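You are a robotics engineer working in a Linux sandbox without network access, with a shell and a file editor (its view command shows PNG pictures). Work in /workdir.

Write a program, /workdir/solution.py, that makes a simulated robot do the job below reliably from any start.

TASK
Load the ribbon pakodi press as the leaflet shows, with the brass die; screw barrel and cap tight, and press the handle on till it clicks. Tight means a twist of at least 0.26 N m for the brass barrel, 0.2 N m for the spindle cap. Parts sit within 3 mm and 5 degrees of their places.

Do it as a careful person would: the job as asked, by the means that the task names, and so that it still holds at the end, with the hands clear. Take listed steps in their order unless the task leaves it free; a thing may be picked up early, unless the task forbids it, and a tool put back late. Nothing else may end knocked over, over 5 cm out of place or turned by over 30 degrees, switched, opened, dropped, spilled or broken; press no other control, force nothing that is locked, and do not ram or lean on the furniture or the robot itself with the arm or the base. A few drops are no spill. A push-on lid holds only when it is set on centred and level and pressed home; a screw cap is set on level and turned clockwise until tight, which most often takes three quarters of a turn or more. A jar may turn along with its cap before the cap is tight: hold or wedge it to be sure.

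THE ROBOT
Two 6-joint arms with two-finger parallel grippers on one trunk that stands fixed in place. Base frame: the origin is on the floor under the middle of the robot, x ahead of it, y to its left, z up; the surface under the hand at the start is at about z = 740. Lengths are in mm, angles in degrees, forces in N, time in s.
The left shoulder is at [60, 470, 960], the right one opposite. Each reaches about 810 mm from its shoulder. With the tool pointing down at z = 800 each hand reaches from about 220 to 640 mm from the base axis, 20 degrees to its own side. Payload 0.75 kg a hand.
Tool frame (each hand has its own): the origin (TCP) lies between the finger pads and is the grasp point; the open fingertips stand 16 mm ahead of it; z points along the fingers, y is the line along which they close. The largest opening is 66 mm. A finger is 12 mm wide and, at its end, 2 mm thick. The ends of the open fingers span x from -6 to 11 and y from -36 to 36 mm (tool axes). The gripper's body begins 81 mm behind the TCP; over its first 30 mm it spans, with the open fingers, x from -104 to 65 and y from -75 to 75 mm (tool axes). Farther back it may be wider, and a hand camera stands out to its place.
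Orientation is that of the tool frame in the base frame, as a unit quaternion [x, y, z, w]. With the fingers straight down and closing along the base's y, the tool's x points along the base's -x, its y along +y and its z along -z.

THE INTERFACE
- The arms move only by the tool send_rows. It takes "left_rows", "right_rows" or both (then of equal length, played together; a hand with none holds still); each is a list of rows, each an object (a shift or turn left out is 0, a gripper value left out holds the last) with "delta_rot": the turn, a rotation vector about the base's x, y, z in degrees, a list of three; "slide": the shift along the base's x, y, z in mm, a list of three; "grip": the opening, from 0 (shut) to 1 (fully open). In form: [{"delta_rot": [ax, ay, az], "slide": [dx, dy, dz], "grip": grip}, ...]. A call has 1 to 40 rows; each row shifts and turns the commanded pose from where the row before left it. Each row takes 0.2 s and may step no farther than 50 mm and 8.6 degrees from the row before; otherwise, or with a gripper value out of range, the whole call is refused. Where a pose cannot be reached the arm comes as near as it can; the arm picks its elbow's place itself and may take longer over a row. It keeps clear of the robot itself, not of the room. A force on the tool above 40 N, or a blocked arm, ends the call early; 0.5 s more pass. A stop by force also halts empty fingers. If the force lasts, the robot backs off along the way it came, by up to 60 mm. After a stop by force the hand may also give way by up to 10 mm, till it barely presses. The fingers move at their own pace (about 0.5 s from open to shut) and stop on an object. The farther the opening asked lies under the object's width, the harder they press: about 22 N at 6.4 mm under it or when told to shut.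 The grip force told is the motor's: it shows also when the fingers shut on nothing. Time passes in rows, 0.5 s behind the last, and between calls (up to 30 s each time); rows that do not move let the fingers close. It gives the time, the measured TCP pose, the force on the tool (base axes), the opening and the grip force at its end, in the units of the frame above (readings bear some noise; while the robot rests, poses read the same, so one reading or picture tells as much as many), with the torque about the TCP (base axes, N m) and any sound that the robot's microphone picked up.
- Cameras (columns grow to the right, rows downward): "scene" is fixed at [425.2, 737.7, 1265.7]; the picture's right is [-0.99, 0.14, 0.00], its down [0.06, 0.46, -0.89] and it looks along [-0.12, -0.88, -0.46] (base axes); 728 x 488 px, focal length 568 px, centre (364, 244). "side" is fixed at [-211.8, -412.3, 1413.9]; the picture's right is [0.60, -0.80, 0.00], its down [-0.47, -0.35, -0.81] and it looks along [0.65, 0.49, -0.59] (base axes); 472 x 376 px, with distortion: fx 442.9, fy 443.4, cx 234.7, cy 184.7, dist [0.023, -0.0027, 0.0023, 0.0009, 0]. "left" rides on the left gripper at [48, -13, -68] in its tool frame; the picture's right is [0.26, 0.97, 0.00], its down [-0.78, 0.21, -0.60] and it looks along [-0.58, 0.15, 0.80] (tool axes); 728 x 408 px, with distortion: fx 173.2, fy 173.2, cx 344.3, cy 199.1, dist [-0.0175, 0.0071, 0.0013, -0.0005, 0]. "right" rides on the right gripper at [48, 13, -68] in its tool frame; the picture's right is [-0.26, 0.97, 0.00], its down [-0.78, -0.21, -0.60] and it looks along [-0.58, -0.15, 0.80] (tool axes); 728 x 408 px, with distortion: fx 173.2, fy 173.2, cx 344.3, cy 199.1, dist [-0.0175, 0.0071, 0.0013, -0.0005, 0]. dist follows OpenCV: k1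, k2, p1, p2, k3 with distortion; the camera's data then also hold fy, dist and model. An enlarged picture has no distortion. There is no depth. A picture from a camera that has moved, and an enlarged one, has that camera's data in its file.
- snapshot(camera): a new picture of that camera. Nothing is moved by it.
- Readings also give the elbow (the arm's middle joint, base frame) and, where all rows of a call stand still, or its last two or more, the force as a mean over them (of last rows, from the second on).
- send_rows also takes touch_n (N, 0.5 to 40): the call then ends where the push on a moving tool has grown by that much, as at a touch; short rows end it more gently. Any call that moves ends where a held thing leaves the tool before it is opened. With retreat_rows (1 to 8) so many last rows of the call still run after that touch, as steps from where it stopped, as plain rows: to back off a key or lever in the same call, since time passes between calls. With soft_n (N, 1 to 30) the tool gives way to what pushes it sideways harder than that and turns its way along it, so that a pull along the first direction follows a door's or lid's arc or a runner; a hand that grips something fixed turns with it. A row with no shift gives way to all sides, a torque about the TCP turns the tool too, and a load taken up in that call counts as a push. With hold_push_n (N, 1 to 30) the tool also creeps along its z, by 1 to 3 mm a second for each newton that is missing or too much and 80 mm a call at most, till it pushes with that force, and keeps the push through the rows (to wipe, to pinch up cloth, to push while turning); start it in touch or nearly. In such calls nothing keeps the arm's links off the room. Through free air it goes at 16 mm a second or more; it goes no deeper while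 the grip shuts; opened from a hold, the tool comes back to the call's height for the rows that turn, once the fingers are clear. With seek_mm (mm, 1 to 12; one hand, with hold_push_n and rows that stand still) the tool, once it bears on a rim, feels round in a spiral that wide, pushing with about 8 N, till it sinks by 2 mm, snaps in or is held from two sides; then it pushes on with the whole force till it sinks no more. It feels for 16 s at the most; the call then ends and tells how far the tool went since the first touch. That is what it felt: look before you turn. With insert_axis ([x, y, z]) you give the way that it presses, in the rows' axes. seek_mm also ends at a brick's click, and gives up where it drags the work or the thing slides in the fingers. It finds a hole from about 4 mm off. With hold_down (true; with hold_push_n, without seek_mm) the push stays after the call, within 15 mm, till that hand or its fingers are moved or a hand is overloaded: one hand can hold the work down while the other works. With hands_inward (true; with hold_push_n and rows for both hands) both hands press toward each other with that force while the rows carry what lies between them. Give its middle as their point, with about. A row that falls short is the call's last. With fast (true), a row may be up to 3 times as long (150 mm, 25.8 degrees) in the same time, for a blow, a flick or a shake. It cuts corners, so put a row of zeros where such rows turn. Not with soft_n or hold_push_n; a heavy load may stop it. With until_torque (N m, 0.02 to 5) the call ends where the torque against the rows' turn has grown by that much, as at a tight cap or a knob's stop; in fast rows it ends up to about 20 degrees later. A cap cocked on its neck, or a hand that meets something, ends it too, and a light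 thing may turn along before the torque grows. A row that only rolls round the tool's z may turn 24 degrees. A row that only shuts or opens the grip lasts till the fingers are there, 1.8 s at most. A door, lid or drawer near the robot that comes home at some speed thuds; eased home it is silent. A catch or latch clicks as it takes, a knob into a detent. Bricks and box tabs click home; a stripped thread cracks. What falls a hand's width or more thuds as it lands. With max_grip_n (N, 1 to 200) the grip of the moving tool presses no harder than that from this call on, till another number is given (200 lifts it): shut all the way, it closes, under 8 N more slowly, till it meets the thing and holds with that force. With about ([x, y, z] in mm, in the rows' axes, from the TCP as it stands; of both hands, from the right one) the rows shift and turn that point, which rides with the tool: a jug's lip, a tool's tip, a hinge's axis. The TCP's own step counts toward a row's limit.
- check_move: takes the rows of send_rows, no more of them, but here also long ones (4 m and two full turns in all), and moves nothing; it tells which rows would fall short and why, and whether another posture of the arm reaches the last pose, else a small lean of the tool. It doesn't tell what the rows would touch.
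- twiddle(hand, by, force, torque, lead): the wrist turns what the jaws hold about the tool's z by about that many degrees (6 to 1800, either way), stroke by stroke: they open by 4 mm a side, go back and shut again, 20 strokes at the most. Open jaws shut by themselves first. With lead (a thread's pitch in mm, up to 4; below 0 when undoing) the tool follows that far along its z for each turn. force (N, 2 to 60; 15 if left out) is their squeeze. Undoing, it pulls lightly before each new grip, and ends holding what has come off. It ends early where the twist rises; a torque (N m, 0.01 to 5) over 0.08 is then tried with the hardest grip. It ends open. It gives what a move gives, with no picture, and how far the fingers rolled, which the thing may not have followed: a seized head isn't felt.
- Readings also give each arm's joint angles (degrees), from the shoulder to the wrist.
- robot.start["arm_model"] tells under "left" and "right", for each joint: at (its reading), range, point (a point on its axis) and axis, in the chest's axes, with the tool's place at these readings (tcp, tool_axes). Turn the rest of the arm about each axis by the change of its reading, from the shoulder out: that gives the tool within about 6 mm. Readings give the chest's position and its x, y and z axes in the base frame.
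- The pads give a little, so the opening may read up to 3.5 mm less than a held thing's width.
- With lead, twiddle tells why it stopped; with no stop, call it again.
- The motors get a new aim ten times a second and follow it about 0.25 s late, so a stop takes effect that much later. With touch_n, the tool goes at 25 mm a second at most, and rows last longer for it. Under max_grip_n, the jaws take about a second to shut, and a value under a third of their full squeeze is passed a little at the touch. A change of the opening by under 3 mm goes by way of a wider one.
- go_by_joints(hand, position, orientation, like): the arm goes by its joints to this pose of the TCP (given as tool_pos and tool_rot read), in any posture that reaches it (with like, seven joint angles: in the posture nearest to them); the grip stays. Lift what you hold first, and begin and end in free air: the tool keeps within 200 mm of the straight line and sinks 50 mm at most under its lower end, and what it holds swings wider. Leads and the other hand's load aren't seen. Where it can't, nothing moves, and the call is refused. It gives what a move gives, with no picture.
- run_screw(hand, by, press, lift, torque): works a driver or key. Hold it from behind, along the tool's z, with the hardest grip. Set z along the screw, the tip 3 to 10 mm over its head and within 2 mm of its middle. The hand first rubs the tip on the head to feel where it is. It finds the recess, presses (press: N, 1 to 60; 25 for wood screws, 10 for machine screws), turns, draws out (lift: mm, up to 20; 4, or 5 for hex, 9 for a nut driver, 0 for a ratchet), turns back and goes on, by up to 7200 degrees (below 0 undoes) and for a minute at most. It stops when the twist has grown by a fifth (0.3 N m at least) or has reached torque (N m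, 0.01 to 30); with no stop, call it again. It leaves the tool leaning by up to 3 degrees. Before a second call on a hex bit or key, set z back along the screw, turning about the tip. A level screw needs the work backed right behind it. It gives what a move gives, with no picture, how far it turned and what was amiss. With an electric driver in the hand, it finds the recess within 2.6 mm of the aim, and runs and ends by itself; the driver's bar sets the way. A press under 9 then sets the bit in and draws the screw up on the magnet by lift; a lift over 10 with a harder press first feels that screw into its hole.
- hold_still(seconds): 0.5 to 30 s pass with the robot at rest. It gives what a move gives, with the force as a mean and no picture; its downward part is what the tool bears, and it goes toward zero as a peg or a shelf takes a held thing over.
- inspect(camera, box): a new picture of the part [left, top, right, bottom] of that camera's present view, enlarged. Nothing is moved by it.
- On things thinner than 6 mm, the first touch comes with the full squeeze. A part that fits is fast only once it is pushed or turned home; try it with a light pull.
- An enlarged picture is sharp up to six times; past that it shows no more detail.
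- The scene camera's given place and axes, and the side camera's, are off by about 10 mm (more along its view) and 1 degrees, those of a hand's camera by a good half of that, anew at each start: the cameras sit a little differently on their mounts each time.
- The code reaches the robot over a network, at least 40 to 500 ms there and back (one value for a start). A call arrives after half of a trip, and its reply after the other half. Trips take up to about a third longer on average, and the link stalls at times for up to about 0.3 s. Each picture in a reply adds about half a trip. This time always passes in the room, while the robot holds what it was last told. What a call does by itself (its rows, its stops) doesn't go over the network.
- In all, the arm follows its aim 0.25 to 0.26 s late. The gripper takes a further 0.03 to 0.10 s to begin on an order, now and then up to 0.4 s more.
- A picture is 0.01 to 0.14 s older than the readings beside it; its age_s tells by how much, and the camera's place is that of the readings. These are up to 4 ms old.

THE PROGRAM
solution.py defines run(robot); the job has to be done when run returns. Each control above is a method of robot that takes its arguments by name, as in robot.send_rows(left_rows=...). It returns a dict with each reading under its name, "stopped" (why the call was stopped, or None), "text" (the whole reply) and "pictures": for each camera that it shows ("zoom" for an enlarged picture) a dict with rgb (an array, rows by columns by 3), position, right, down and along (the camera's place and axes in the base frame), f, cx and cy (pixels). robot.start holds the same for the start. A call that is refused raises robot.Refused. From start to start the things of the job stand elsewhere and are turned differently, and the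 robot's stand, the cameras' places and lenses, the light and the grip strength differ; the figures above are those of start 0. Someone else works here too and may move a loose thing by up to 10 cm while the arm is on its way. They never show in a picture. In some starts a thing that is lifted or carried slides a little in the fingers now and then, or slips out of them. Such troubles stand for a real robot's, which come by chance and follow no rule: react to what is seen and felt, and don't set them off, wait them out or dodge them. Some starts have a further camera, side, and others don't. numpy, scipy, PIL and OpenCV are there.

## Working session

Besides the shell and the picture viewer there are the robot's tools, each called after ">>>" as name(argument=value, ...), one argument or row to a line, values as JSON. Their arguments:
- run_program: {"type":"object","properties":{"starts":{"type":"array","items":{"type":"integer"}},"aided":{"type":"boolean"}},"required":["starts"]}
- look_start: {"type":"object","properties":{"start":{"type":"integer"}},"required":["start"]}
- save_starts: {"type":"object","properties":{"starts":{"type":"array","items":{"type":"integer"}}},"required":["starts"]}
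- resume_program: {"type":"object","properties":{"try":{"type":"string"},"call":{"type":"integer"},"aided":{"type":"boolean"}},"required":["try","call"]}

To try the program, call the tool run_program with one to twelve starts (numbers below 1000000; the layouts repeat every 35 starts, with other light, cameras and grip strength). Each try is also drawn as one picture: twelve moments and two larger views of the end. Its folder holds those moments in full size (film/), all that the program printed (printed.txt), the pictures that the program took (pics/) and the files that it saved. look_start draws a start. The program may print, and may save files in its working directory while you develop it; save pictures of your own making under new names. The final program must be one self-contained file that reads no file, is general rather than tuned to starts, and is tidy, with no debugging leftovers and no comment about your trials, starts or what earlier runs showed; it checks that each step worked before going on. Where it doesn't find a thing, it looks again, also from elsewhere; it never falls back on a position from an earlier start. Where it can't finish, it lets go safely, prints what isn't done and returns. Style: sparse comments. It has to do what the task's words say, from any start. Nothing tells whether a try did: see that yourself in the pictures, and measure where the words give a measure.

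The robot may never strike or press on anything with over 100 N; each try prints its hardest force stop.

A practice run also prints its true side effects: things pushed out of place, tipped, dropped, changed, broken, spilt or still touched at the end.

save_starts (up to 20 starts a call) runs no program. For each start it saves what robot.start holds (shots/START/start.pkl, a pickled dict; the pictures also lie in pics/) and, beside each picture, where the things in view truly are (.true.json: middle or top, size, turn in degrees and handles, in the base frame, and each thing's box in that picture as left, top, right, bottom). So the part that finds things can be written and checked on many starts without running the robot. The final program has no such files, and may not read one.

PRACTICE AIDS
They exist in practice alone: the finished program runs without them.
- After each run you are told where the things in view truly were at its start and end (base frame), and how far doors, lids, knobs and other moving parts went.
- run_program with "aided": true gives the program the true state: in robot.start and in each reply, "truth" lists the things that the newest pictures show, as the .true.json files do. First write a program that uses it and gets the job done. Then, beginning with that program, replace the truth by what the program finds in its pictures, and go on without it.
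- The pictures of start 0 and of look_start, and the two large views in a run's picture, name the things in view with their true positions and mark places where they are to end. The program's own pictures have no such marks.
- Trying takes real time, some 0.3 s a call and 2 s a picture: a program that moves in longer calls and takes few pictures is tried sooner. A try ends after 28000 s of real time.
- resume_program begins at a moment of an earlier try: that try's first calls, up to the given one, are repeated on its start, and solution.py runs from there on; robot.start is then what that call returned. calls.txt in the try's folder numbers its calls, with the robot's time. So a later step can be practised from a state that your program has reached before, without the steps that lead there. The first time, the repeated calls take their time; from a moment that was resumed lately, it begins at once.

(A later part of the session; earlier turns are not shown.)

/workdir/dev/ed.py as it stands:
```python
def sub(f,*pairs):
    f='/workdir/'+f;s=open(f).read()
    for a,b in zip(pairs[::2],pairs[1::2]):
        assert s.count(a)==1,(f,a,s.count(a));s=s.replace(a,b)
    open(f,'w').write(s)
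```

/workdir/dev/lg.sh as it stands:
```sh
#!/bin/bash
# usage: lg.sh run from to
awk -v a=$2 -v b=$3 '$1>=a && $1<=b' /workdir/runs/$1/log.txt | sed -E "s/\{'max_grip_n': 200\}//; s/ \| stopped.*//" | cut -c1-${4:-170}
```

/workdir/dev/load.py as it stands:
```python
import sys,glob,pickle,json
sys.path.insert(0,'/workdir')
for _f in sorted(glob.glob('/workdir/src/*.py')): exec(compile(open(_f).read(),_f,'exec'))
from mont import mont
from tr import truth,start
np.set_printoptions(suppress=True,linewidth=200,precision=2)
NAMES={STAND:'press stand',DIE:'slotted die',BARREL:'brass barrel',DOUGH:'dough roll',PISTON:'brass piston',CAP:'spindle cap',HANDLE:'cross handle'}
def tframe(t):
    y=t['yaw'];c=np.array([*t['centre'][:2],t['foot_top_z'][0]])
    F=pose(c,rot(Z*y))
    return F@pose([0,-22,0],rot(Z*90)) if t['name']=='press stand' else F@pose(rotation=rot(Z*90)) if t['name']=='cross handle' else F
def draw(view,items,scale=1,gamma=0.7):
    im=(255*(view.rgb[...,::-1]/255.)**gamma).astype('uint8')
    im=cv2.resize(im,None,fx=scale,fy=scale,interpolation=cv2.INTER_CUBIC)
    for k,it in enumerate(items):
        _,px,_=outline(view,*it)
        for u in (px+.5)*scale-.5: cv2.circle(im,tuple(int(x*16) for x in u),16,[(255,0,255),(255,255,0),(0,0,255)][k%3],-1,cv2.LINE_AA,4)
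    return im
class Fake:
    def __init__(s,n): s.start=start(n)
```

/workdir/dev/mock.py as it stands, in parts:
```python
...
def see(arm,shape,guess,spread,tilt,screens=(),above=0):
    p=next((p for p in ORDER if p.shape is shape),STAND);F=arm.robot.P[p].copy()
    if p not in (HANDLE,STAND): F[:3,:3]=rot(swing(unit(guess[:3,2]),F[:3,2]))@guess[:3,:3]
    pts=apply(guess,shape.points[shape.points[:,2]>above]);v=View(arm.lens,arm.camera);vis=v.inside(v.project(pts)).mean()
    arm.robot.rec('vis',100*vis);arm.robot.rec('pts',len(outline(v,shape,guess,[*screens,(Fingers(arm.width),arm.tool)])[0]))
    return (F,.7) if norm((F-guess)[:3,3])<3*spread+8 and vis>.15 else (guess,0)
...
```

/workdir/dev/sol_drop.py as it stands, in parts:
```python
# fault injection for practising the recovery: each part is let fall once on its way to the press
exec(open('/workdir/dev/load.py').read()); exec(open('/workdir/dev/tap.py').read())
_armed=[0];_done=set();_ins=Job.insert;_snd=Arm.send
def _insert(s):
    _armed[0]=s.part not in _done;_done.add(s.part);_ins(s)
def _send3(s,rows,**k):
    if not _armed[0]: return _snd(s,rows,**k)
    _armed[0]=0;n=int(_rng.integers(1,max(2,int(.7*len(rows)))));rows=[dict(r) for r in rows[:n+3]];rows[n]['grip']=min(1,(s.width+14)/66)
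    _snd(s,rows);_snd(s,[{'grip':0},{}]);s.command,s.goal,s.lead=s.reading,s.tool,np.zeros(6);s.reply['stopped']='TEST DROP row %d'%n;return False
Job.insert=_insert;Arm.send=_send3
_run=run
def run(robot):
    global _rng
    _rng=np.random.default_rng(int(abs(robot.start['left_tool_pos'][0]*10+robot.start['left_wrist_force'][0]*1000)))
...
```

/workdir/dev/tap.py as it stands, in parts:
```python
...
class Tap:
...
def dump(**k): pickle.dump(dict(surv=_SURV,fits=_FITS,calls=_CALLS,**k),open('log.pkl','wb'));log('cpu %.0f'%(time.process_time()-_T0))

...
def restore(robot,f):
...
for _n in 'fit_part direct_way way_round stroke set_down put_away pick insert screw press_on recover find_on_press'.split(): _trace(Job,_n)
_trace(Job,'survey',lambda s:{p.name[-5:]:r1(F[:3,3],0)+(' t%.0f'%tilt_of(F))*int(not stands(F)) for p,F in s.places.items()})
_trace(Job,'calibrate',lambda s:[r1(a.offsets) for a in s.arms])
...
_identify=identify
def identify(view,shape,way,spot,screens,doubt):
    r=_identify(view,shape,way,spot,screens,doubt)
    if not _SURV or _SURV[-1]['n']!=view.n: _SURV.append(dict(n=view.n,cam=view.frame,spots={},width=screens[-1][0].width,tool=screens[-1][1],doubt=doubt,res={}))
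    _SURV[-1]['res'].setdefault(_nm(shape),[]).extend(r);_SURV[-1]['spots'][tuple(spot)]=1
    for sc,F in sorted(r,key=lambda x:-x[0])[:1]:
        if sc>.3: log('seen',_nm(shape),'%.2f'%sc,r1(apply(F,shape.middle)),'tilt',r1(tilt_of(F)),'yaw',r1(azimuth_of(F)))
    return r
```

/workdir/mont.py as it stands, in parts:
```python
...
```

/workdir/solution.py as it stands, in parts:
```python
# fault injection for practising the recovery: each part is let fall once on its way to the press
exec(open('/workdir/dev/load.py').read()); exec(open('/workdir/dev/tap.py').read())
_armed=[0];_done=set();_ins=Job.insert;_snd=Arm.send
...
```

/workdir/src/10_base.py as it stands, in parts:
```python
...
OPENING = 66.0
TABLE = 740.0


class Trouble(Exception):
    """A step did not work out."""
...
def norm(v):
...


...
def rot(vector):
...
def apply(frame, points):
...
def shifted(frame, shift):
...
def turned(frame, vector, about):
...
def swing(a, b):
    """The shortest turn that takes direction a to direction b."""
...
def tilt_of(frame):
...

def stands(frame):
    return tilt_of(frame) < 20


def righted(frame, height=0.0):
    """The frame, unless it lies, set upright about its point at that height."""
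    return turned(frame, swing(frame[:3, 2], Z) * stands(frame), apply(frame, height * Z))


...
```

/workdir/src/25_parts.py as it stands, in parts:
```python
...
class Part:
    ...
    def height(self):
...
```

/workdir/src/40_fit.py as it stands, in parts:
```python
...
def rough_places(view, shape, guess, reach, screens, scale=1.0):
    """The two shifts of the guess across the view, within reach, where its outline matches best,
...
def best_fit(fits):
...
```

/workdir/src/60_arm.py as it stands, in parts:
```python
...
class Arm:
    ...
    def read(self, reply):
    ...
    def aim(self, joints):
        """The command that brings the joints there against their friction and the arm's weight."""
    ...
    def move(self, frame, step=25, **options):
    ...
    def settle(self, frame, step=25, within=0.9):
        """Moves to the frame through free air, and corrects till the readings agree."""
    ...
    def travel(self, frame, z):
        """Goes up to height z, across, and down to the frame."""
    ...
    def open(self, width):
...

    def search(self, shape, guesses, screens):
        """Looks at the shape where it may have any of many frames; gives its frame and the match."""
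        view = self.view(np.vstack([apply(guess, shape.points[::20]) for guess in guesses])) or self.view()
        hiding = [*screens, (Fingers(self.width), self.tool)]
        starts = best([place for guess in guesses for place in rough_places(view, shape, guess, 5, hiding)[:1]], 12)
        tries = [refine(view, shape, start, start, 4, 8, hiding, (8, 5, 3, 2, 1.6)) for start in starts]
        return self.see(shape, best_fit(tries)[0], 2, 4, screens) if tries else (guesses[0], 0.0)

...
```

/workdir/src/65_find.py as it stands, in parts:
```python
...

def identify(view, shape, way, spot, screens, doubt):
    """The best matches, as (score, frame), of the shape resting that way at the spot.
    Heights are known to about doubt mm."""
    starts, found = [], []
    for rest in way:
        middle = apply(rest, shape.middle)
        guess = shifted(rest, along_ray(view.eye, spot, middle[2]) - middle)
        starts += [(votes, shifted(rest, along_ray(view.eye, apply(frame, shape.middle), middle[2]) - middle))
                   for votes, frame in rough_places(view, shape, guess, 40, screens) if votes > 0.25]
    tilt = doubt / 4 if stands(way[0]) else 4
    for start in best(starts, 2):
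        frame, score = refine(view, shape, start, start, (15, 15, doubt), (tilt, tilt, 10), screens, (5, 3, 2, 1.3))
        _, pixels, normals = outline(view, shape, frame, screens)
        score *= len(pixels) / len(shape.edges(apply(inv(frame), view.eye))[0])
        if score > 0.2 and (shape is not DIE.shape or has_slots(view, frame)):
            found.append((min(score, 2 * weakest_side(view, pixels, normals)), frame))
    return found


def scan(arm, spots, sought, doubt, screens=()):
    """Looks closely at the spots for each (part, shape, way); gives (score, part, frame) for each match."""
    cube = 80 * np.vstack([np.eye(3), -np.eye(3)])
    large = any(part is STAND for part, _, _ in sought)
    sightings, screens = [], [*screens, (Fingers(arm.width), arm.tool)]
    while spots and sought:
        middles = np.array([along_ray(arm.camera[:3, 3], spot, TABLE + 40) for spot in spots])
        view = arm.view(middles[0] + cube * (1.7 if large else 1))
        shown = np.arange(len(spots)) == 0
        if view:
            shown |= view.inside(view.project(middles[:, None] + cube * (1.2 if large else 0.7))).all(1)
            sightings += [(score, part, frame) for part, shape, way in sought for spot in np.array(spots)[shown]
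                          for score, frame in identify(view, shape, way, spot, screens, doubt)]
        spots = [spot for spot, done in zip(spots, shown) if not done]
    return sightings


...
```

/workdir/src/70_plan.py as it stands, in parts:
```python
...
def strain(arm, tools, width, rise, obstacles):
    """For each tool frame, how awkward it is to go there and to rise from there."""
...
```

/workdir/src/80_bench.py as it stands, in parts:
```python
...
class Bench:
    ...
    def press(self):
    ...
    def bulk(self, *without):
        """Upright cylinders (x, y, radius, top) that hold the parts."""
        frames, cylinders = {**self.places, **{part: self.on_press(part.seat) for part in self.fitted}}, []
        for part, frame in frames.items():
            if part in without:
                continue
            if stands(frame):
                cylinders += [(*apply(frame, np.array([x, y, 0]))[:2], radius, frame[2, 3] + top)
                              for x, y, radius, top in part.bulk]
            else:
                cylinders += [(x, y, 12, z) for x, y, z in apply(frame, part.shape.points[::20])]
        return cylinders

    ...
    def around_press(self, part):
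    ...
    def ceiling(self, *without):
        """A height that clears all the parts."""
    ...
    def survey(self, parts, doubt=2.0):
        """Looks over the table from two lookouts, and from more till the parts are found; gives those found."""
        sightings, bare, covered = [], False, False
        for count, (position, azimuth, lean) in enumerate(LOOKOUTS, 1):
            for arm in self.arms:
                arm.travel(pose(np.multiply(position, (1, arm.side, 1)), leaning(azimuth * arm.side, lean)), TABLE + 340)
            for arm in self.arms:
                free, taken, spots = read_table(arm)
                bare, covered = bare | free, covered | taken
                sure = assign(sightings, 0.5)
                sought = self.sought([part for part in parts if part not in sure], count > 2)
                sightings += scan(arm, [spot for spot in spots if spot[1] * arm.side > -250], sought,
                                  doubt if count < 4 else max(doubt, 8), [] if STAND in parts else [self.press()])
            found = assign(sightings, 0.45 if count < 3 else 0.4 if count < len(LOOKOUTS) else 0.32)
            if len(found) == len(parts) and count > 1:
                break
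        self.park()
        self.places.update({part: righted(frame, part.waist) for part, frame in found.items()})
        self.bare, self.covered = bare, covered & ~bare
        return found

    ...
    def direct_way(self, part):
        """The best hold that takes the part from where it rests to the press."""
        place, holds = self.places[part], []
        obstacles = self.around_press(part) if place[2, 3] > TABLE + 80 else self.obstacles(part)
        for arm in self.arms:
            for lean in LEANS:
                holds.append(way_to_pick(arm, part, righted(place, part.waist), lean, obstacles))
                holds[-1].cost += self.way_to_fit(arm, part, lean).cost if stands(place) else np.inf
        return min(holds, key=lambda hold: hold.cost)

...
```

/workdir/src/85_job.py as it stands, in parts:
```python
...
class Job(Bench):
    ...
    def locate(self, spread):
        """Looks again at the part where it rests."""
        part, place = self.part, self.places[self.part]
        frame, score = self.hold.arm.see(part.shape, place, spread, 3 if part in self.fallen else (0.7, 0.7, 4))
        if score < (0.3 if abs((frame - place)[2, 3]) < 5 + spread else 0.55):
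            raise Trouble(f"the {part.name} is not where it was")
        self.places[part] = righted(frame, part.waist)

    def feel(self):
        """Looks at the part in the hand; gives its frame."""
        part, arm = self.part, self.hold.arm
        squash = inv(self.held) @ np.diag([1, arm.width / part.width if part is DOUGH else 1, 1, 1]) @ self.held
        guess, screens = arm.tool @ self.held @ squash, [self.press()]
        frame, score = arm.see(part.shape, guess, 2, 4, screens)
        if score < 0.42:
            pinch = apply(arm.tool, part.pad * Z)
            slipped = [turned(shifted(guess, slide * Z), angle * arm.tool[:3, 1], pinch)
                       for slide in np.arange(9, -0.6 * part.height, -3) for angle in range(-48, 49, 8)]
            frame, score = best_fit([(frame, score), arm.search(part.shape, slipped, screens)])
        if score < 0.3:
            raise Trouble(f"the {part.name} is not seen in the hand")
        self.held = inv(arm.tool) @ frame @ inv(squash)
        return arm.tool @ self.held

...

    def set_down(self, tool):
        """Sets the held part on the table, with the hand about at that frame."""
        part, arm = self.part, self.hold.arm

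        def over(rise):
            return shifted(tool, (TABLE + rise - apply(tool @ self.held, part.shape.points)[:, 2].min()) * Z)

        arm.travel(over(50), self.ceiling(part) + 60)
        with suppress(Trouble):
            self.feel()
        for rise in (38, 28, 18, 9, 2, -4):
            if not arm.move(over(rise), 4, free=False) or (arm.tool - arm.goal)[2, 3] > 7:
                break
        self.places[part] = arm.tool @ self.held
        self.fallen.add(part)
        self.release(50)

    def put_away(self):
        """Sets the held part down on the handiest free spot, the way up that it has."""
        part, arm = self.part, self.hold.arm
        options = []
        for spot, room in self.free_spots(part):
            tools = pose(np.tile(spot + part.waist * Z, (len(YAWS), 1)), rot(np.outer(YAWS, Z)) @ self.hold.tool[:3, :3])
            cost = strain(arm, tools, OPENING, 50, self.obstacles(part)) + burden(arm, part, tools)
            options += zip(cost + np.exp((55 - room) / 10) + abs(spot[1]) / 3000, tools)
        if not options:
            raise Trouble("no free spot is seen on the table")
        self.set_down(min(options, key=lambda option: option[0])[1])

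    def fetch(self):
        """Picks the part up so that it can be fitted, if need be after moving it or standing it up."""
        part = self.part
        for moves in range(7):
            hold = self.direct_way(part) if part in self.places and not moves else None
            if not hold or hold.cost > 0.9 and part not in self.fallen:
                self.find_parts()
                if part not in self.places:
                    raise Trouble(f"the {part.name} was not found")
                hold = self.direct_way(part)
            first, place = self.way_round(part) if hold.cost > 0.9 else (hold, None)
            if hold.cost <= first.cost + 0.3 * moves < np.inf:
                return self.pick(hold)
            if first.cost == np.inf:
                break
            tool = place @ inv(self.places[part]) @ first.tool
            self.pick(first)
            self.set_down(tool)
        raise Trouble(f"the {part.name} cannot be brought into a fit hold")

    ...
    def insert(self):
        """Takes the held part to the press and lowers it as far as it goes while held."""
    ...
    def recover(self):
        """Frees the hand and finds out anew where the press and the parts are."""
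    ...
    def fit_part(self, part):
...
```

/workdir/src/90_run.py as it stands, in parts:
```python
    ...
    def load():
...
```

>>> run_program(
  starts=[175,180],
  aided=true,
)

```text
start 175: the program ran to its end; ended at 1662 s after 1692 calls; force stops 0; side effects: press handle was dropped, not set down; press dough was dropped, not set down; press barrel was dropped, not set down; press piston was dropped, not set down; picture: runs/026_start175/film.png
truly, at the start (base frame, mm): press stand middle [456.0, -56.0, 791.0], turned 86.0 degrees; slotted die middle [317.0, 261.0, 768.0], turned -101.0 degrees; dough roll middle [265.0, 46.0, 773.0], turned 101.0 degrees; brass piston middle [302.0, -153.0, 753.0], turned -23.0 degrees; brass barrel middle [499.0, 125.0, 785.0], turned 45.0 degrees; spindle cap middle [500.0, -205.0, 792.0], turned 3.0 degrees; cross handle middle [380.0, -299.0, 753.0], turned 170.0 degrees; sev die middle [300.0, 177.0, 768.0], turned -101.0 degrees; die rest middle [309.0, 219.0, 753.0], turned -101.0 degrees; steel saucer middle [470.0, 260.0, 746.0], turned -90.0 degrees; leaflet middle [711.0, -145.0, 873.0], turned -105.0 degrees
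truly, at the end (base frame, mm): press stand middle [450.0, -59.0, 791.0], turned 86.0 degrees; slotted die middle [471.0, -61.0, 830.0], turned -40.0 degrees; dough roll middle [472.0, -59.0, 865.0], turned -152.0 degrees; brass piston middle [471.0, -61.0, 911.0], turned -141.0 degrees; brass barrel middle [472.0, -60.0, 877.0], turned -29.0 degrees; spindle cap middle [472.0, -60.0, 962.0], turned 15.0 degrees; cross handle middle [472.0, -60.0, 1013.0], turned 78.0 degrees; steel saucer middle [470.0, 260.0, 746.0], turned -90.0 degrees; die rest middle [309.0, 219.0, 753.0], turned -101.0 degrees; sev die middle [300.0, 177.0, 768.0], turned -101.0 degrees; empty tin middle [610.0, 660.0, 763.0], turned -90.0 degrees
Fitting the brass die: the left arm was stopped: TEST DROP row 4.
Fitting the barrel: the left arm was stopped: TEST DROP row 6.
Fitting the dough roll: the right arm was stopped: TEST DROP row 6.
Fitting the piston: the right arm was stopped: TEST DROP row 16.
Fitting the spindle cap: the right arm was stopped: TEST DROP row 4.
Fitting the handle: the right arm was stopped: TEST DROP row 15.
The press is loaded.

start 180: the program ran to its end; ended at 696 s after 1498 calls; force stops 0; side effects: none; picture: runs/026_start180/film.png
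truly, at the start (base frame, mm): press stand middle [535.0, -21.0, 791.0], turned -103.0 degrees; slotted die middle [358.0, 276.0, 768.0], turned -85.0 degrees; dough roll middle [475.0, 145.0, 773.0], turned -52.0 degrees; brass piston middle [365.0, -144.0, 753.0], turned -45.0 degrees; brass barrel middle [336.0, -14.0, 785.0], turned 172.0 degrees; spindle cap middle [467.0, -292.0, 792.0], turned -33.0 degrees; cross handle middle [377.0, -297.0, 753.0], turned 84.0 degrees; sev die middle [367.0, 190.0, 768.0], turned -85.0 degrees; die rest middle [362.0, 233.0, 753.0], turned -85.0 degrees
truly, at the end (base frame, mm): press stand middle [535.0, -21.0, 791.0], turned -103.0 degrees; slotted die middle [409.0, 246.0, 749.0], turned -86.0 degrees; dough roll middle [475.0, 145.0, 773.0], turned -52.0 degrees; brass piston middle [365.0, -144.0, 753.0], turned -45.0 degrees; brass barrel middle [336.0, -14.0, 785.0], turned 172.0 degrees; spindle cap middle [467.0, -292.0, 792.0], turned -33.0 degrees; cross handle middle [377.0, -297.0, 753.0], turned 84.0 degrees; steel saucer middle [520.0, 310.0, 746.0], turned -90.0 degrees; die rest middle [362.0, 233.0, 753.0], turned -85.0 degrees; sev die middle [366.0, 190.0, 768.0], turned -85.0 degrees
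Fitting the brass die: the left arm was stopped: TEST DROP row 6.
Fitting the brass die: the brass die is not where it was.
Fitting the brass die: the brass die is not where it was.
Fitting the brass die: the brass die is not where it was.
Fitting the brass die: the brass die is not where it was.
Fitting the brass die: the brass die is not where it was.
Gave up: the brass die could not be fitted.
Not fitted: brass die, barrel, dough roll, piston, spindle cap, handle.
```

```bash
cd /workdir; grep -E "##|seen brass|fit brass" runs/026_start180/log.txt | cut -c1-170 | sed -n '14,60p'; grep -E "## (TRUE|way_round|set_down|TROUBLE)" runs/026_start175/log.txt | cut -c1-170
```

```text
178 fit brass die 0.70 at 361.7 272.2 766.9 d -0.1 -0.0 0.2 tilt 0.4 0.1 yaw 0.1
181 fit brass die 0.73 at 361.8 272.3 817.7 d 0.1 -0.1 0.5 tilt 0.5 -0.3 yaw 0.2
181 ## pick [<left lean 40 side 0 cam -0.6 az -70 w 49 cost 0.39>] -> None 
182 ## TRUE slotted die [409.0, 246.0, 749.0] [740.0, 757.0]
183 ## TROUBLE in insert the left arm was stopped: TEST DROP row 6
253 ## survey [[stand] 2.00] -> [stand] {'stand': '508 -23 739', ' roll': '473 139 738', 'arrel': '333 -20 737', 'iston': '359 -148 739', 's die': '362 272 767', 'andle':
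418 seen brass die 0.43 409.7 243.5 737.9 tilt 3.1 yaw -0.4
441 ## survey [[brass die barrel dough roll piston spindle cap handle]] -> [barrel dough roll piston handle spindle cap brass die] {'stand': '508 -23 739', ' roll': '473 
441 ## recover [] -> None 
441 ## direct_way [brass die] -> <left lean 30 side 0 cam -0.5 az 50 w 49 cost 0.82> 
445 fit brass die 0.25 at 410.0 240.5 745.4 d 0.3 -3.0 9.4 tilt -0.4 6.3 yaw -0.4
445 ## TROUBLE in pick the brass die is not where it was
510 ## survey [[stand] 2.00] -> [stand] {'stand': '508 -23 739', ' roll': '473 140 737', 'arrel': '333 -19 736', 'iston': '359 -147 739', 's die': '410 244 736', 'andle':
682 seen brass die 0.44 411.5 241.9 735.6 tilt 2.9 yaw -0.5
705 ## survey [[brass die barrel dough roll piston spindle cap handle]] -> [barrel dough roll piston handle spindle cap brass die] {'stand': '508 -23 739', ' roll': '472 
705 ## recover [] -> None 
705 ## direct_way [brass die] -> <left lean 25 side 0 cam -0.4 az 55 w 49 cost 0.80> 
709 fit brass die 0.27 at 409.9 239.8 746.2 d -1.7 -2.1 12.5 tilt -1.1 5.6 yaw -0.5
709 ## TROUBLE in pick the brass die is not where it was
777 ## survey [[stand] 2.00] -> [stand] {'stand': '508 -23 739', ' roll': '472 139 737', 'arrel': '333 -20 736', 'iston': '358 -148 739', 's die': '412 242 734', 'andle':
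939 seen brass die 0.43 410.0 243.5 737.8 tilt 3.1 yaw -0.2
963 ## survey [[brass die barrel dough roll piston spindle cap handle]] -> [barrel dough roll piston handle spindle cap brass die] {'stand': '508 -23 739', ' roll': '472 
963 ## recover [] -> None 
963 ## direct_way [brass die] -> <left lean 30 side 0 cam -0.5 az 50 w 49 cost 0.81> 
967 fit brass die 0.27 at 410.1 240.5 745.1 d 0.1 -3.0 9.3 tilt -1.3 6.2 yaw -0.3
967 ## TROUBLE in pick the brass die is not where it was
1037 ## survey [[stand] 2.00] -> [stand] {'stand': '509 -23 740', ' roll': '472 139 737', 'arrel': '333 -20 736', 'iston': '358 -148 739', 's die': '410 244 736', 'andle'
1202 seen brass die 0.43 409.0 243.5 738.0 tilt 2.9 yaw -0.5
1225 ## survey [[brass die barrel dough roll piston spindle cap handle]] -> [dough roll barrel piston handle spindle cap brass die] {'stand': '509 -23 740', ' roll': '474
1225 ## recover [] -> None 
1225 ## direct_way [brass die] -> <left lean 30 side 0 cam -0.5 az 90 w 49 cost 0.83> 
1229 fit brass die 0.32 at 411.0 240.4 747.4 d 2.0 -3.0 11.3 tilt 0.6 12.0 yaw -0.5
1231 fit brass die 0.24 at 410.7 239.6 747.3 d -0.7 -0.8 0.0 tilt -1.2 8.2 yaw -0.5
1231 ## TROUBLE in pick the brass die is not where it was
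1302 ## survey [[stand] 2.00] -> [stand] {'stand': '508 -23 739', ' roll': '474 138 738', 'arrel': '334 -21 738', 'iston': '360 -150 740', 's die': '411 240 747', 'andle'
1465 seen brass die 0.42 409.9 243.8 736.7 tilt 3.3 yaw -0.4
1489 ## survey [[brass die barrel dough roll piston spindle cap handle]] -> [barrel dough roll piston handle spindle cap brass die] {'stand': '508 -23 739', ' roll': '473
1489 ## recover [] -> None 
1489 ## direct_way [brass die] -> <left lean 30 side 0 cam -0.5 az 55 w 49 cost 0.84> 
1493 fit brass die 0.24 at 409.9 240.0 745.1 d -0.0 -3.8 10.3 tilt -1.0 3.7 yaw -0.4
1493 ## TROUBLE in pick the brass die is not where it was
1493 ## TROUBLE in fit_part the brass die could not be fitted
132 ## TROUBLE in insert the left arm was stopped: TEST DROP row 4
258 ## TRUE brass barrel [429.0, 117.0, 769.0] [730.0, 809.0]
259 ## TROUBLE in insert the left arm was stopped: TEST DROP row 6
261 ## TRUE brass barrel [444.0, 117.0, 767.0] [726.0, 808.0]
364 ## way_round [barrel] -> [<left lean 31 side -15 cam +0.4 az 174 w 56 cost 0.57> (350.0 35.0 740.0 t0 y-90)] 
381 ## TRUE brass barrel [428.0, 127.0, 792.0] [735.0, 848.0]
396 ## TRUE brass barrel [354.0, 50.0, 767.0] [726.0, 808.0]
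397 ## set_down [(351.7 41.3 818.0 t120 y-105)] -> None 
434 ## way_round [barrel] -> [<left lean 31 side 15 cam +0.4 az 79 w 56 cost 0.57> (350.0 35.0 740.0 t0 y-120)] 
467 ## TRUE brass barrel [354.0, 28.0, 785.0] [740.0, 830.0]
468 ## set_down [(351.7 41.3 818.0 t120 y-105)] -> None 
714 ## TROUBLE in insert the right arm was stopped: TEST DROP row 6
909 ## TROUBLE in insert the right arm was stopped: TEST DROP row 16
911 ## TRUE brass piston [350.0, -138.0, 753.0] [740.0, 766.0]
1073 ## TROUBLE in insert the right arm was stopped: TEST DROP row 4
1517 ## TRUE cross handle [326.0, -274.0, 757.0] [733.0, 781.0]
1518 ## TROUBLE in insert the right arm was stopped: TEST DROP row 15
1595 ## way_round [handle] -> [<right lean 0 side 0 cam +0.0 az 21 w 13 cost 0.49> (365.0 -180.0 740.0 t0 y60)] 
1621 ## TRUE cross handle [367.0, -185.0, 753.0] [740.0, 766.0]
1622 ## set_down [(394.9 -197.3 770.5 t180 y-30)] -> None 
```

```bash
cd /workdir && dev/lg.sh 026_start175 372 397 150 | grep -E "fit|w 5"; python3 mont.py /tmp/a.jpg 3 600 runs/026_start180/ov/{445,1231}.jpg runs/026_start175/ov/$(dev/lg.sh 026_start175 379 384 | grep fit | tail -1 | cut -d' ' -f1).jpg
```

```text
377 fit barrel 0.62 at 485.1 115.2 767.2 d -0.1 -0.3 0.4 tilt -7.7 -87.4 yaw 177.0
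379 l t315 n2 p 407.6 120.5 776.1 az -185.7 err 0.1 -0.3 0.1 / 0.1 0.0 0.0 F -3 4 0 M 0.11 0.02 0.03 w 55.2 26.0 
380 l t317 n7 p 406.4 121.7 822.2 az -185.7 err -1.2 0.9 -3.8 / 0.5 0.6 0.2 F 1 -1 -8 M -0.14 0.00 -0.10 w 55.0 25.7 
381 fit barrel 0.08 at 481.9 116.8 812.1 d -1.8 0.1 -0.3 tilt -3.8 -86.6 yaw -160.6
383 fit barrel 0.60 at 442.5 143.3 754.2 d 0.1 0.0 -0.1 tilt 17.5 -24.1 yaw -176.8
383 ## pick [<left lean 31 side -15 cam +0.4 az 174 w 56 cost 0.57>] -> None 
384 l t324 n27 p 352.7 40.3 866.6 az -104.7 err 1.1 -0.9 1.6 / 1.2 -0.1 0.3 F 0 1 -1 M 0.03 0.06 -0.16 w 54.7 24.7 
385 l t325 n2 p 351.7 41.1 850.4 az -104.7 err 0.0 -0.2 0.5 / 1.0 -0.3 0.3 F -0 -0 -0 M 0.11 -0.09 -0.03 w 54.7 24.7 
386 fit barrel 0.14 at 327.8 -23.7 801.6 d -0.3 1.0 -9.9 tilt -55.2 19.7 yaw -80.3
388 fit barrel 0.57 at 340.8 1.5 780.7 d -0.0 0.1 0.1 tilt -28.2 7.8 yaw -89.3
389 l t328 n4 p 350.8 41.6 856.3 az -105.0 err -0.9 0.4 -2.7 / 0.8 0.4 -0.0 F 4 -4 -7 M 0.08 -0.09 0.13 w 54.7 24.9 
390 l t329 n4 p 350.8 42.1 848.7 az -104.9 err -0.9 0.8 -0.4 / 0.9 0.3 0.1 F -4 3 -0 M 0.03 0.01 -0.14 w 54.7 25.4 
391 l t330 n4 p 351.5 41.1 841.5 az -104.8 err -0.1 -0.1 2.4 / 0.5 -0.0 0.2 F -4 2 0 M 0.01 0.02 -0.17 w 54.7 25.4 
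392 l t332 n4 p 351.3 41.2 831.9 az -104.9 err -0.4 -0.0 1.9 / 0.4 0.1 0.1 F -4 3 -1 M 0.02 0.05 -0.16 w 54.7 24.8 
393 l t333 n3 p 351.4 41.3 824.8 az -104.8 err -0.3 0.1 1.7 / 0.4 0.1 0.2 F -4 4 -0 M 0.01 0.03 -0.14 w 54.7 24.9 
394 l t334 n3 p 353.1 39.7 821.4 az -104.4 err 1.5 -1.5 4.4 / -0.0 0.2 0.6 F -5 3 4 M 0.16 0.02 0.02 w 54.7 25.3 
395 l t335 n1 p 353.3 39.7 821.6 az -104.4 err 0.2 -0.1 0.2 / 0.3 0.1 0.0 F 0 -1 -3 M -0.13 -0.03 -0.02 w 54.7 24.7 
```

View /tmp/a.jpg

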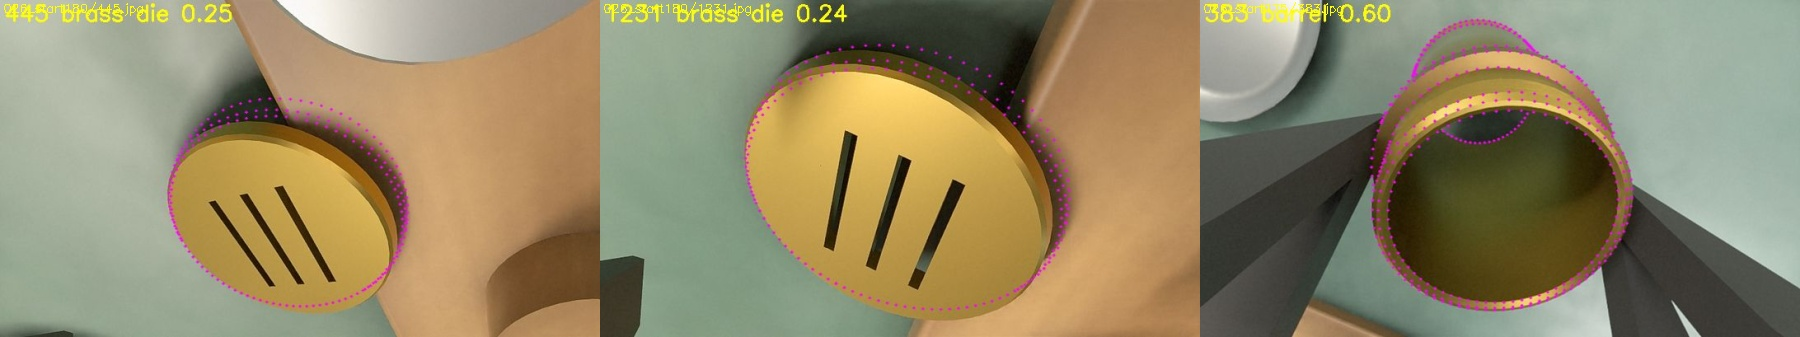

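```bash
cd /workdir && python3 - <<'E'
import sys;sys.path.insert(0,'dev')
from ed import sub
sub('src/10_base.py','''def stands(frame):
    return tilt_of(frame) < 20


def righted(frame, height=0.0):
    """The frame, unless it lies, set upright about its point at that height."""
    return turned(frame, swing(frame[:3, 2], Z) * stands(frame), apply(frame, height * Z))
''','''def righted(frame, height, limit=20):
    """The frame set upright about its point at that height, unless it is tilted past the limit."""
    return turned(frame, swing(frame[:3, 2], Z) * (tilt_of(frame) < limit), apply(frame, height * Z))
''',"TABLE = 740.0\n","TABLE = 740.0\nLEVEL = 7.0  # a part that is seen to tilt less than this stands upright\n")
sub('src/65_find.py',"    tilt = doubt / 4 if stands(way[0]) else 4\n","    tilt = doubt / 4 if part is STAND else 12 if doubt > 5 else 4 if tilt_of(way[0]) else 0.5\n",
"def identify(view, shape, way, spot, screens, doubt):","def identify(view, part, shape, way, spot, screens, doubt):","(shape is not DIE.shape or","(part is not DIE or",
"identify(view, shape, way, spot, screens, doubt)]","identify(view, part, shape, way, spot, screens, doubt)]","of the shape resting that way","of the part resting that way")
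sub('dev/tap.py',"def identify(view,shape,","def identify(view,part,shape,","_identify(view,shape,","_identify(view,part,shape,","int(not stands(F))","int(tilt_of(F)>1)")
sub('src/80_bench.py',"            if stands(frame):","            if tilt_of(frame) < LEVEL:",
"doubt if count < 4 else","doubt if count < 3 else",
"        self.places.update({part: righted(frame, part.waist) for part, frame in found.items()})","        for part, frame in found.items():\n            self.places[part] = righted(frame, part.waist, 20 if part is STAND else LEVEL)",
"""        obstacles = self.around_press(part) if place[2, 3] > TABLE + 80 else self.obstacles(part)
""","""        obstacles, level = (self.around_press(part), 20) if place[2, 3] > TABLE + 80 else (self.obstacles(part), LEVEL)
""","if stands(place) else","if tilt_of(place) < level else")
sub('src/60_arm.py',"def search(self, shape, guesses, screens):","def search(self, shape, guesses, reach, screens):","rough_places(view, shape, guess, 5, hiding)","rough_places(view, shape, guess, reach, hiding)")
sub('src/85_job.py',"""        part, place = self.part, self.places[self.part]
        frame, score = self.hold.arm.see(part.shape, place, spread, 3 if part in self.fallen else (0.7, 0.7, 4))
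        if score < (0.3 if abs((frame - place)[2, 3]) < 5 + spread else 0.55):
            raise Trouble(f"the {part.name} is not where it was")
        self.places[part] = righted(frame, part.waist)
""","""        part, arm, place = self.part, self.hold.arm, self.places[self.part]
        frame, score = arm.see(part.shape, place, spread, 3 if part in self.fallen else (0.7, 0.7, 4), [self.press()])
        score -= 0.2 * (abs((frame - place)[2, 3]) > 5 + spread)
        if score < 0.45 and part in self.fallen:
            tilts = [tilt * rot(yaw * Z) @ X for tilt in (10, 20, 32) for yaw in range(0, 360, 45)]
            propped = [shifted(turned(place, tilt, apply(place, part.shape.middle)), rise * Z)
                       for tilt in tilts for rise in range(-12, 25, 6)]
            other, match = arm.search(part.shape, propped, 2 * spread, [self.press()])
            frame, score = best_fit([(frame, score), (other, match - 0.1)])
        if score < 0.3:
            raise Trouble(f"the {part.name} is not where it was")
        self.places[part] = righted(frame, part.waist, LEVEL)
""",
'''    def set_down(self, tool):
        """Sets the held part on the table, with the hand about at that frame."""
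        part, arm = self.part, self.hold.arm

        def over(rise):
            return shifted(tool, (TABLE + rise - apply(tool @ self.held, part.shape.points)[:, 2].min()) * Z)

        arm.travel(over(50), self.ceiling(part) + 60)
        with suppress(Trouble):
            self.feel()
        for rise in (38, 28, 18, 9, 2, -4):
            if not arm.move(over(rise), 4, free=False) or (arm.tool - arm.goal)[2, 3] > 7:
                break
''','''    def set_down(self, tool, axis):
        """Sets the held part on the table with its axis that way, and with the hand about at that frame."""
        part, arm, obstacles = self.part, self.hold.arm, self.obstacles(self.part)

        def over(frame, rise):
            return shifted(frame, (TABLE + rise - apply(frame @ self.held, part.shape.points)[:, 2].min()) * Z)

        def corrected():
            frame = tool @ self.held
            turn, shares = swing(frame[:3, 2], axis), np.linspace(0, 1, 9)
            tools = np.array([over(turned(tool, share * turn, apply(frame, part.shape.middle)), 0) for share in shares])
            return tools[np.argmin(strain(arm, tools, arm.width + NARROW, 50, obstacles) - shares * norm(turn) / 10)]

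        arm.travel(over(corrected(), 50), self.ceiling(part) + 60)
        with suppress(Trouble):
            for rise in (50, 40):
                self.feel()
                arm.settle(over(corrected(), rise), 15, 4)
        tool = corrected()
        for rise in (38, 28, 18, 9, 2, -4):
            if not arm.move(over(tool, rise), 4, free=False) or (arm.tool - arm.goal)[2, 3] > 7:
                break
''',"        self.set_down(min(options, key=lambda option: option[0])[1])","        self.set_down(min(options, key=lambda option: option[0])[1], Z)",
'''"""Sets the held part down on the handiest free spot, the way up that it has."""''','''"""Sets the held part down on the handiest free spot, as nearly upright as it can."""''',
"            self.set_down(tool)\n","            self.set_down(tool, place[:3, 2])\n",
"arm.search(part.shape, slipped, screens)","arm.search(part.shape, slipped, 5, screens)","for angle in range(-48, 49, 8)]","for angle in range(-72, 73, 8)]")
E
grep -n "stands(" src/*.py; OMP_NUM_THREADS=1 python3 dev/mock.py 35 37 2>&1 | tail -5; ls runs/026_start180/state*
cat > dev/sol_res.py <<'E'
exec(open('/workdir/dev/load.py').read()); exec(open('/workdir/dev/tap.py').read())
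def run(robot):
    job=restore(Tap(robot),'/workdir/runs/RUN/state_CK.pkl');_N[0]=CALL
    for a in job.arms: a.read(robot.start);a.lead=np.zeros(6);a.goal=a.tool;a.command=a.aim(a.joints)
    try:
        part=job.part=ORDER[len(job.fitted)];job.entered=False;job.recover()
        for p in ORDER[len(job.fitted):][:COUNT]: job.fit_part(p)
    except Trouble as e: print(e)
    finally: dump()
E
sed 's/RUN/026_start180/; s/CK/'$(ls runs/026_start180/state* | grep -o '[0-9]*.pkl' | tr -d .pkl)'/; s/CALL/183/; s/COUNT/1/' dev/sol_res.py > solution.py
```

```text
    guess = pose(self.on_press(height)[:3, 3], righted(self.places[part])[:3, :3] if part is HANDLE else np.eye(3))
                                               ~~~~~~~^^^^^^^^^^^^^^^^^^^
TypeError: righted() missing 1 required positional argument: 'height'
35 6 t798 [barrel 88] l40/0.1 l31/0.5 (rel>-0) r35/0.1 r40/0.1 r40/0.1 r40/0.2 r35/0.3 | 
37 6 t833 [piston 129] l45/0.3 r40/0.1 l50/0.2 r53/0.8 (ton>40) r35/0.1 r40/0.2 r35/0.7 | 
runs/026_start180/state_168.pkl
```

>>> resume_program(
  try="026_start180",
  call=183,
  aided=true,
)

```text
start 180: the program ran to its end; ended at 345 s after 327 calls; force stops 0; side effects: none; picture: runs/027_start180/film.png
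truly, at the start (base frame, mm): press stand middle [535.0, -21.0, 791.0], turned -103.0 degrees; slotted die middle [358.0, 276.0, 768.0], turned -85.0 degrees; dough roll middle [475.0, 145.0, 773.0], turned -52.0 degrees; brass piston middle [365.0, -144.0, 753.0], turned -45.0 degrees; brass barrel middle [336.0, -14.0, 785.0], turned 172.0 degrees; spindle cap middle [467.0, -292.0, 792.0], turned -33.0 degrees; cross handle middle [377.0, -297.0, 753.0], turned 84.0 degrees; sev die middle [367.0, 190.0, 768.0], turned -85.0 degrees; die rest middle [362.0, 233.0, 753.0], turned -85.0 degrees
truly, at the end (base frame, mm): press stand middle [535.0, -21.0, 791.0], turned -103.0 degrees; slotted die middle [514.0, -17.0, 830.0], turned -129.0 degrees; dough roll middle [475.0, 145.0, 773.0], turned -52.0 degrees; brass piston middle [365.0, -144.0, 753.0], turned -45.0 degrees; brass barrel middle [336.0, -14.0, 785.0], turned 172.0 degrees; spindle cap middle [467.0, -292.0, 792.0], turned -33.0 degrees; cross handle middle [377.0, -297.0, 753.0], turned 84.0 degrees; leaflet middle [775.0, 12.0, 873.0], turned -88.0 degrees; sev die middle [366.0, 190.0, 768.0], turned -85.0 degrees; die rest middle [362.0, 233.0, 753.0], turned -85.0 degrees; steel saucer middle [520.0, 310.0, 746.0], turned -90.0 degrees
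Fitting the brass die: the left arm was stopped: stopped in row 33 (left hand): the held thing left the tool; the commanded pose is now the measured one.
```

```bash
cd /workdir; sed -i 's/righted(self.places\[part\])\[:3, :3\]/righted(self.places[part], 0)[:3, :3]/' src/85_job.py; grep -E "##|fit brass|w 4[5-9]" runs/027_start180/log.txt | cut -c1-150 | head -70
```

```text
245 ## survey [[stand] 2.00] -> [stand] {'stand': '509 -23 739', ' roll': '473 139 738', 'arrel': '333 -20 737', 'iston': '359 -148 739', 's die': '35
342 ## survey [[brass die barrel dough roll piston spindle cap handle]] -> [brass die barrel dough roll piston handle spindle cap] {'stand': '509 -23 
342 ## recover [] -> None 
342 ## direct_way [brass die] -> <left lean 0 side 0 cam -0.0 az 75 w 49 cost inf> 
342 ## way_round [brass die] -> [<left lean 16 side -1 cam +0.3 az 0 w 49 cost 1.26> (490.0 459.5 746.2 t15 y-90)] 
346 fit brass die 0.75 at 410.8 241.1 747.3 d 1.0 0.8 3.0 tilt -1.9 15.9 yaw -0.2
350 fit brass die 0.70 at 411.0 241.3 747.7 d 0.2 0.2 0.4 tilt -1.7 15.7 yaw -0.1
354 fit brass die 0.69 at 411.3 241.5 748.0 d 0.3 0.2 0.3 tilt -2.1 15.9 yaw -0.1
356 l t233 n2 p 419.4 240.3 761.8 az 0.4 err 1.1 -0.7 1.4 / -0.1 -0.0 0.0 F -1 1 -0 M -0.10 -0.10 0.02 w 47.5 22.9 {'max_grip_n': 200}
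357 l t234 n7 p 417.5 241.5 807.9 az 0.2 err -0.8 0.5 -2.5 / -0.1 -0.0 -0.2 F 2 -2 -5 M -0.13 -0.07 0.05 w 47.5 23.2 
358 ## TRUE slotted die [408.0, 246.0, 796.0] [788.0, 805.0]
358 fit brass die 0.73 at 409.8 241.2 795.6 d 0.4 -0.0 1.4 tilt -2.2 16.2 yaw -0.4
358 ## pick [<left lean 16 side -1 cam +0.3 az 0 w 49 cost 1.26>] -> None 
359 ## TROUBLE in set_down the left arm was stopped: stopped in row 33 (left hand): the held thing left the tool; the commanded pose is now the measur
361 ## TRUE slotted die [487.0, 463.0, 742.0] [740.0, 744.0]
427 ## survey [[stand] 2.00] -> [stand] {'stand': '508 -23 739', ' roll': '473 140 737', 'arrel': '333 -19 736', 'iston': '359 -148 739', 's die': '41
476 ## survey [[brass die barrel dough roll piston spindle cap handle]] -> [barrel dough roll brass die piston handle spindle cap] {'stand': '508 -23 
476 ## recover [] -> None 
476 ## direct_way [brass die] -> <left lean 40 side 0 cam -0.6 az -65 w 49 cost 0.34> 
480 fit brass die 0.81 at 491.9 457.9 742.1 d 4.5 1.7 4.7 tilt 0.3 0.1 yaw -0.0
482 fit brass die 0.80 at 491.7 457.8 742.0 d -0.1 -0.1 -0.1 tilt 0.3 0.2 yaw -0.1
488 fit brass die 0.71 at 492.1 457.7 742.1 d 0.4 -0.1 0.1 tilt 0.3 0.1 yaw 0.1
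489 l t326 n2 p 489.1 462.5 761.0 az -64.6 err -1.3 0.0 0.1 / -0.1 -0.2 0.3 F 5 2 -1 M -0.07 0.03 0.09 w 46.9 22.6 {'max_grip_n': 200}
490 l t327 n7 p 484.4 459.3 807.4 az -65.3 err -6.0 -3.1 -3.6 / 0.1 0.6 -0.4 F 4 1 -4 M -0.02 0.01 0.03 w 46.9 22.4 
491 ## TRUE slotted die [482.0, 459.0, 788.0] [786.0, 791.0]
491 fit brass die 0.73 at 486.7 454.2 788.4 d 0.2 -0.2 -0.0 tilt 0.5 0.8 yaw -0.6
491 ## pick [<left lean 40 side 0 cam -0.6 az -65 w 49 cost 0.34>] -> None 
492 l t334 n28 p 503.6 -17.8 897.8 az -30.1 err 0.9 2.1 1.0 / 0.2 0.0 -0.1 F 0 0 2 M 0.10 0.11 0.11 w 46.9 23.2 
493 l t335 n2 p 504.5 -19.5 881.4 az -30.0 err 1.9 0.4 -0.4 / 0.2 0.2 -0.0 F -1 0 2 M 0.17 0.03 0.05 w 46.9 22.7 
494 fit brass die 0.71 at 509.4 -22.1 862.3 d -0.1 0.0 -0.1 tilt 0.5 0.6 yaw 34.7
496 l t336 n2 p 510.1 -16.6 876.6 az -29.9 err 1.1 1.7 -0.8 / 0.2 0.5 0.1 F -1 1 2 M 0.12 0.05 0.06 w 46.9 22.9 
497 fit brass die 0.73 at 515.0 -19.4 857.6 d -0.0 -0.0 0.0 tilt 0.2 0.5 yaw 34.8
499 fit brass die 0.73 at 515.0 -19.4 857.6 d 0.0 0.0 -0.0 tilt 0.2 0.5 yaw 34.8
501 l t338 n2 p 508.7 -21.0 870.6 az -29.9 err -0.7 -2.7 2.5 / -0.4 -0.3 0.0 F -0 0 1 M 0.09 0.11 0.05 w 46.9 22.6 
502 l t339 n2 p 508.9 -17.3 866.0 az -29.8 err -0.4 1.1 -2.1 / 0.2 0.1 0.1 F 6 -8 -3 M 0.17 0.02 0.07 w 46.9 23.2 
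503 l t340 n2 p 508.9 -18.6 867.8 az -30.3 err -0.5 -0.2 -0.2 / 0.2 0.0 -0.4 F -5 7 1 M -0.07 -0.06 -0.04 w 46.9 22.7 
504 fit brass die 0.70 at 513.7 -21.4 848.8 d -0.0 -0.0 0.0 tilt 0.4 0.5 yaw 34.4
505 ## insert [] -> None 
506 l t341 n1 p 508.7 -17.9 867.5 az -30.3 err -0.1 0.7 -0.3 / 0.1 0.1 0.0 F 1 -1 -1 M 0.05 -0.02 0.03 w 46.9 24.0 
510 fit brass die 0.47 at 515.1 -22.3 827.3 d 0.9 -1.1 -1.1 tilt -1.9 2.8 yaw 0.0
510 ## fit_part [brass die] -> None 
```

```bash
cd /workdir && cp dev/sol_drop.py solution.py; OMP_NUM_THREADS=1 python3 dev/mock.py 39 38 2>&1 | tail -3
```

```text
39 6 t869 [handle 180] l40/0.4 r45/0.2 l45/0.1 r40/0.1 r40/0.2 r15/3.5 (dle>-112) r14/1.2 (dle>22) r40/0.2 | clear 4dle
38 6 t795 [spindle cap 107] l25/0.3 l40/0.0 l40/0.0 r40/0.1 r49/0.8 (cap>25) r40/0.1 r20/0.3 | 
```

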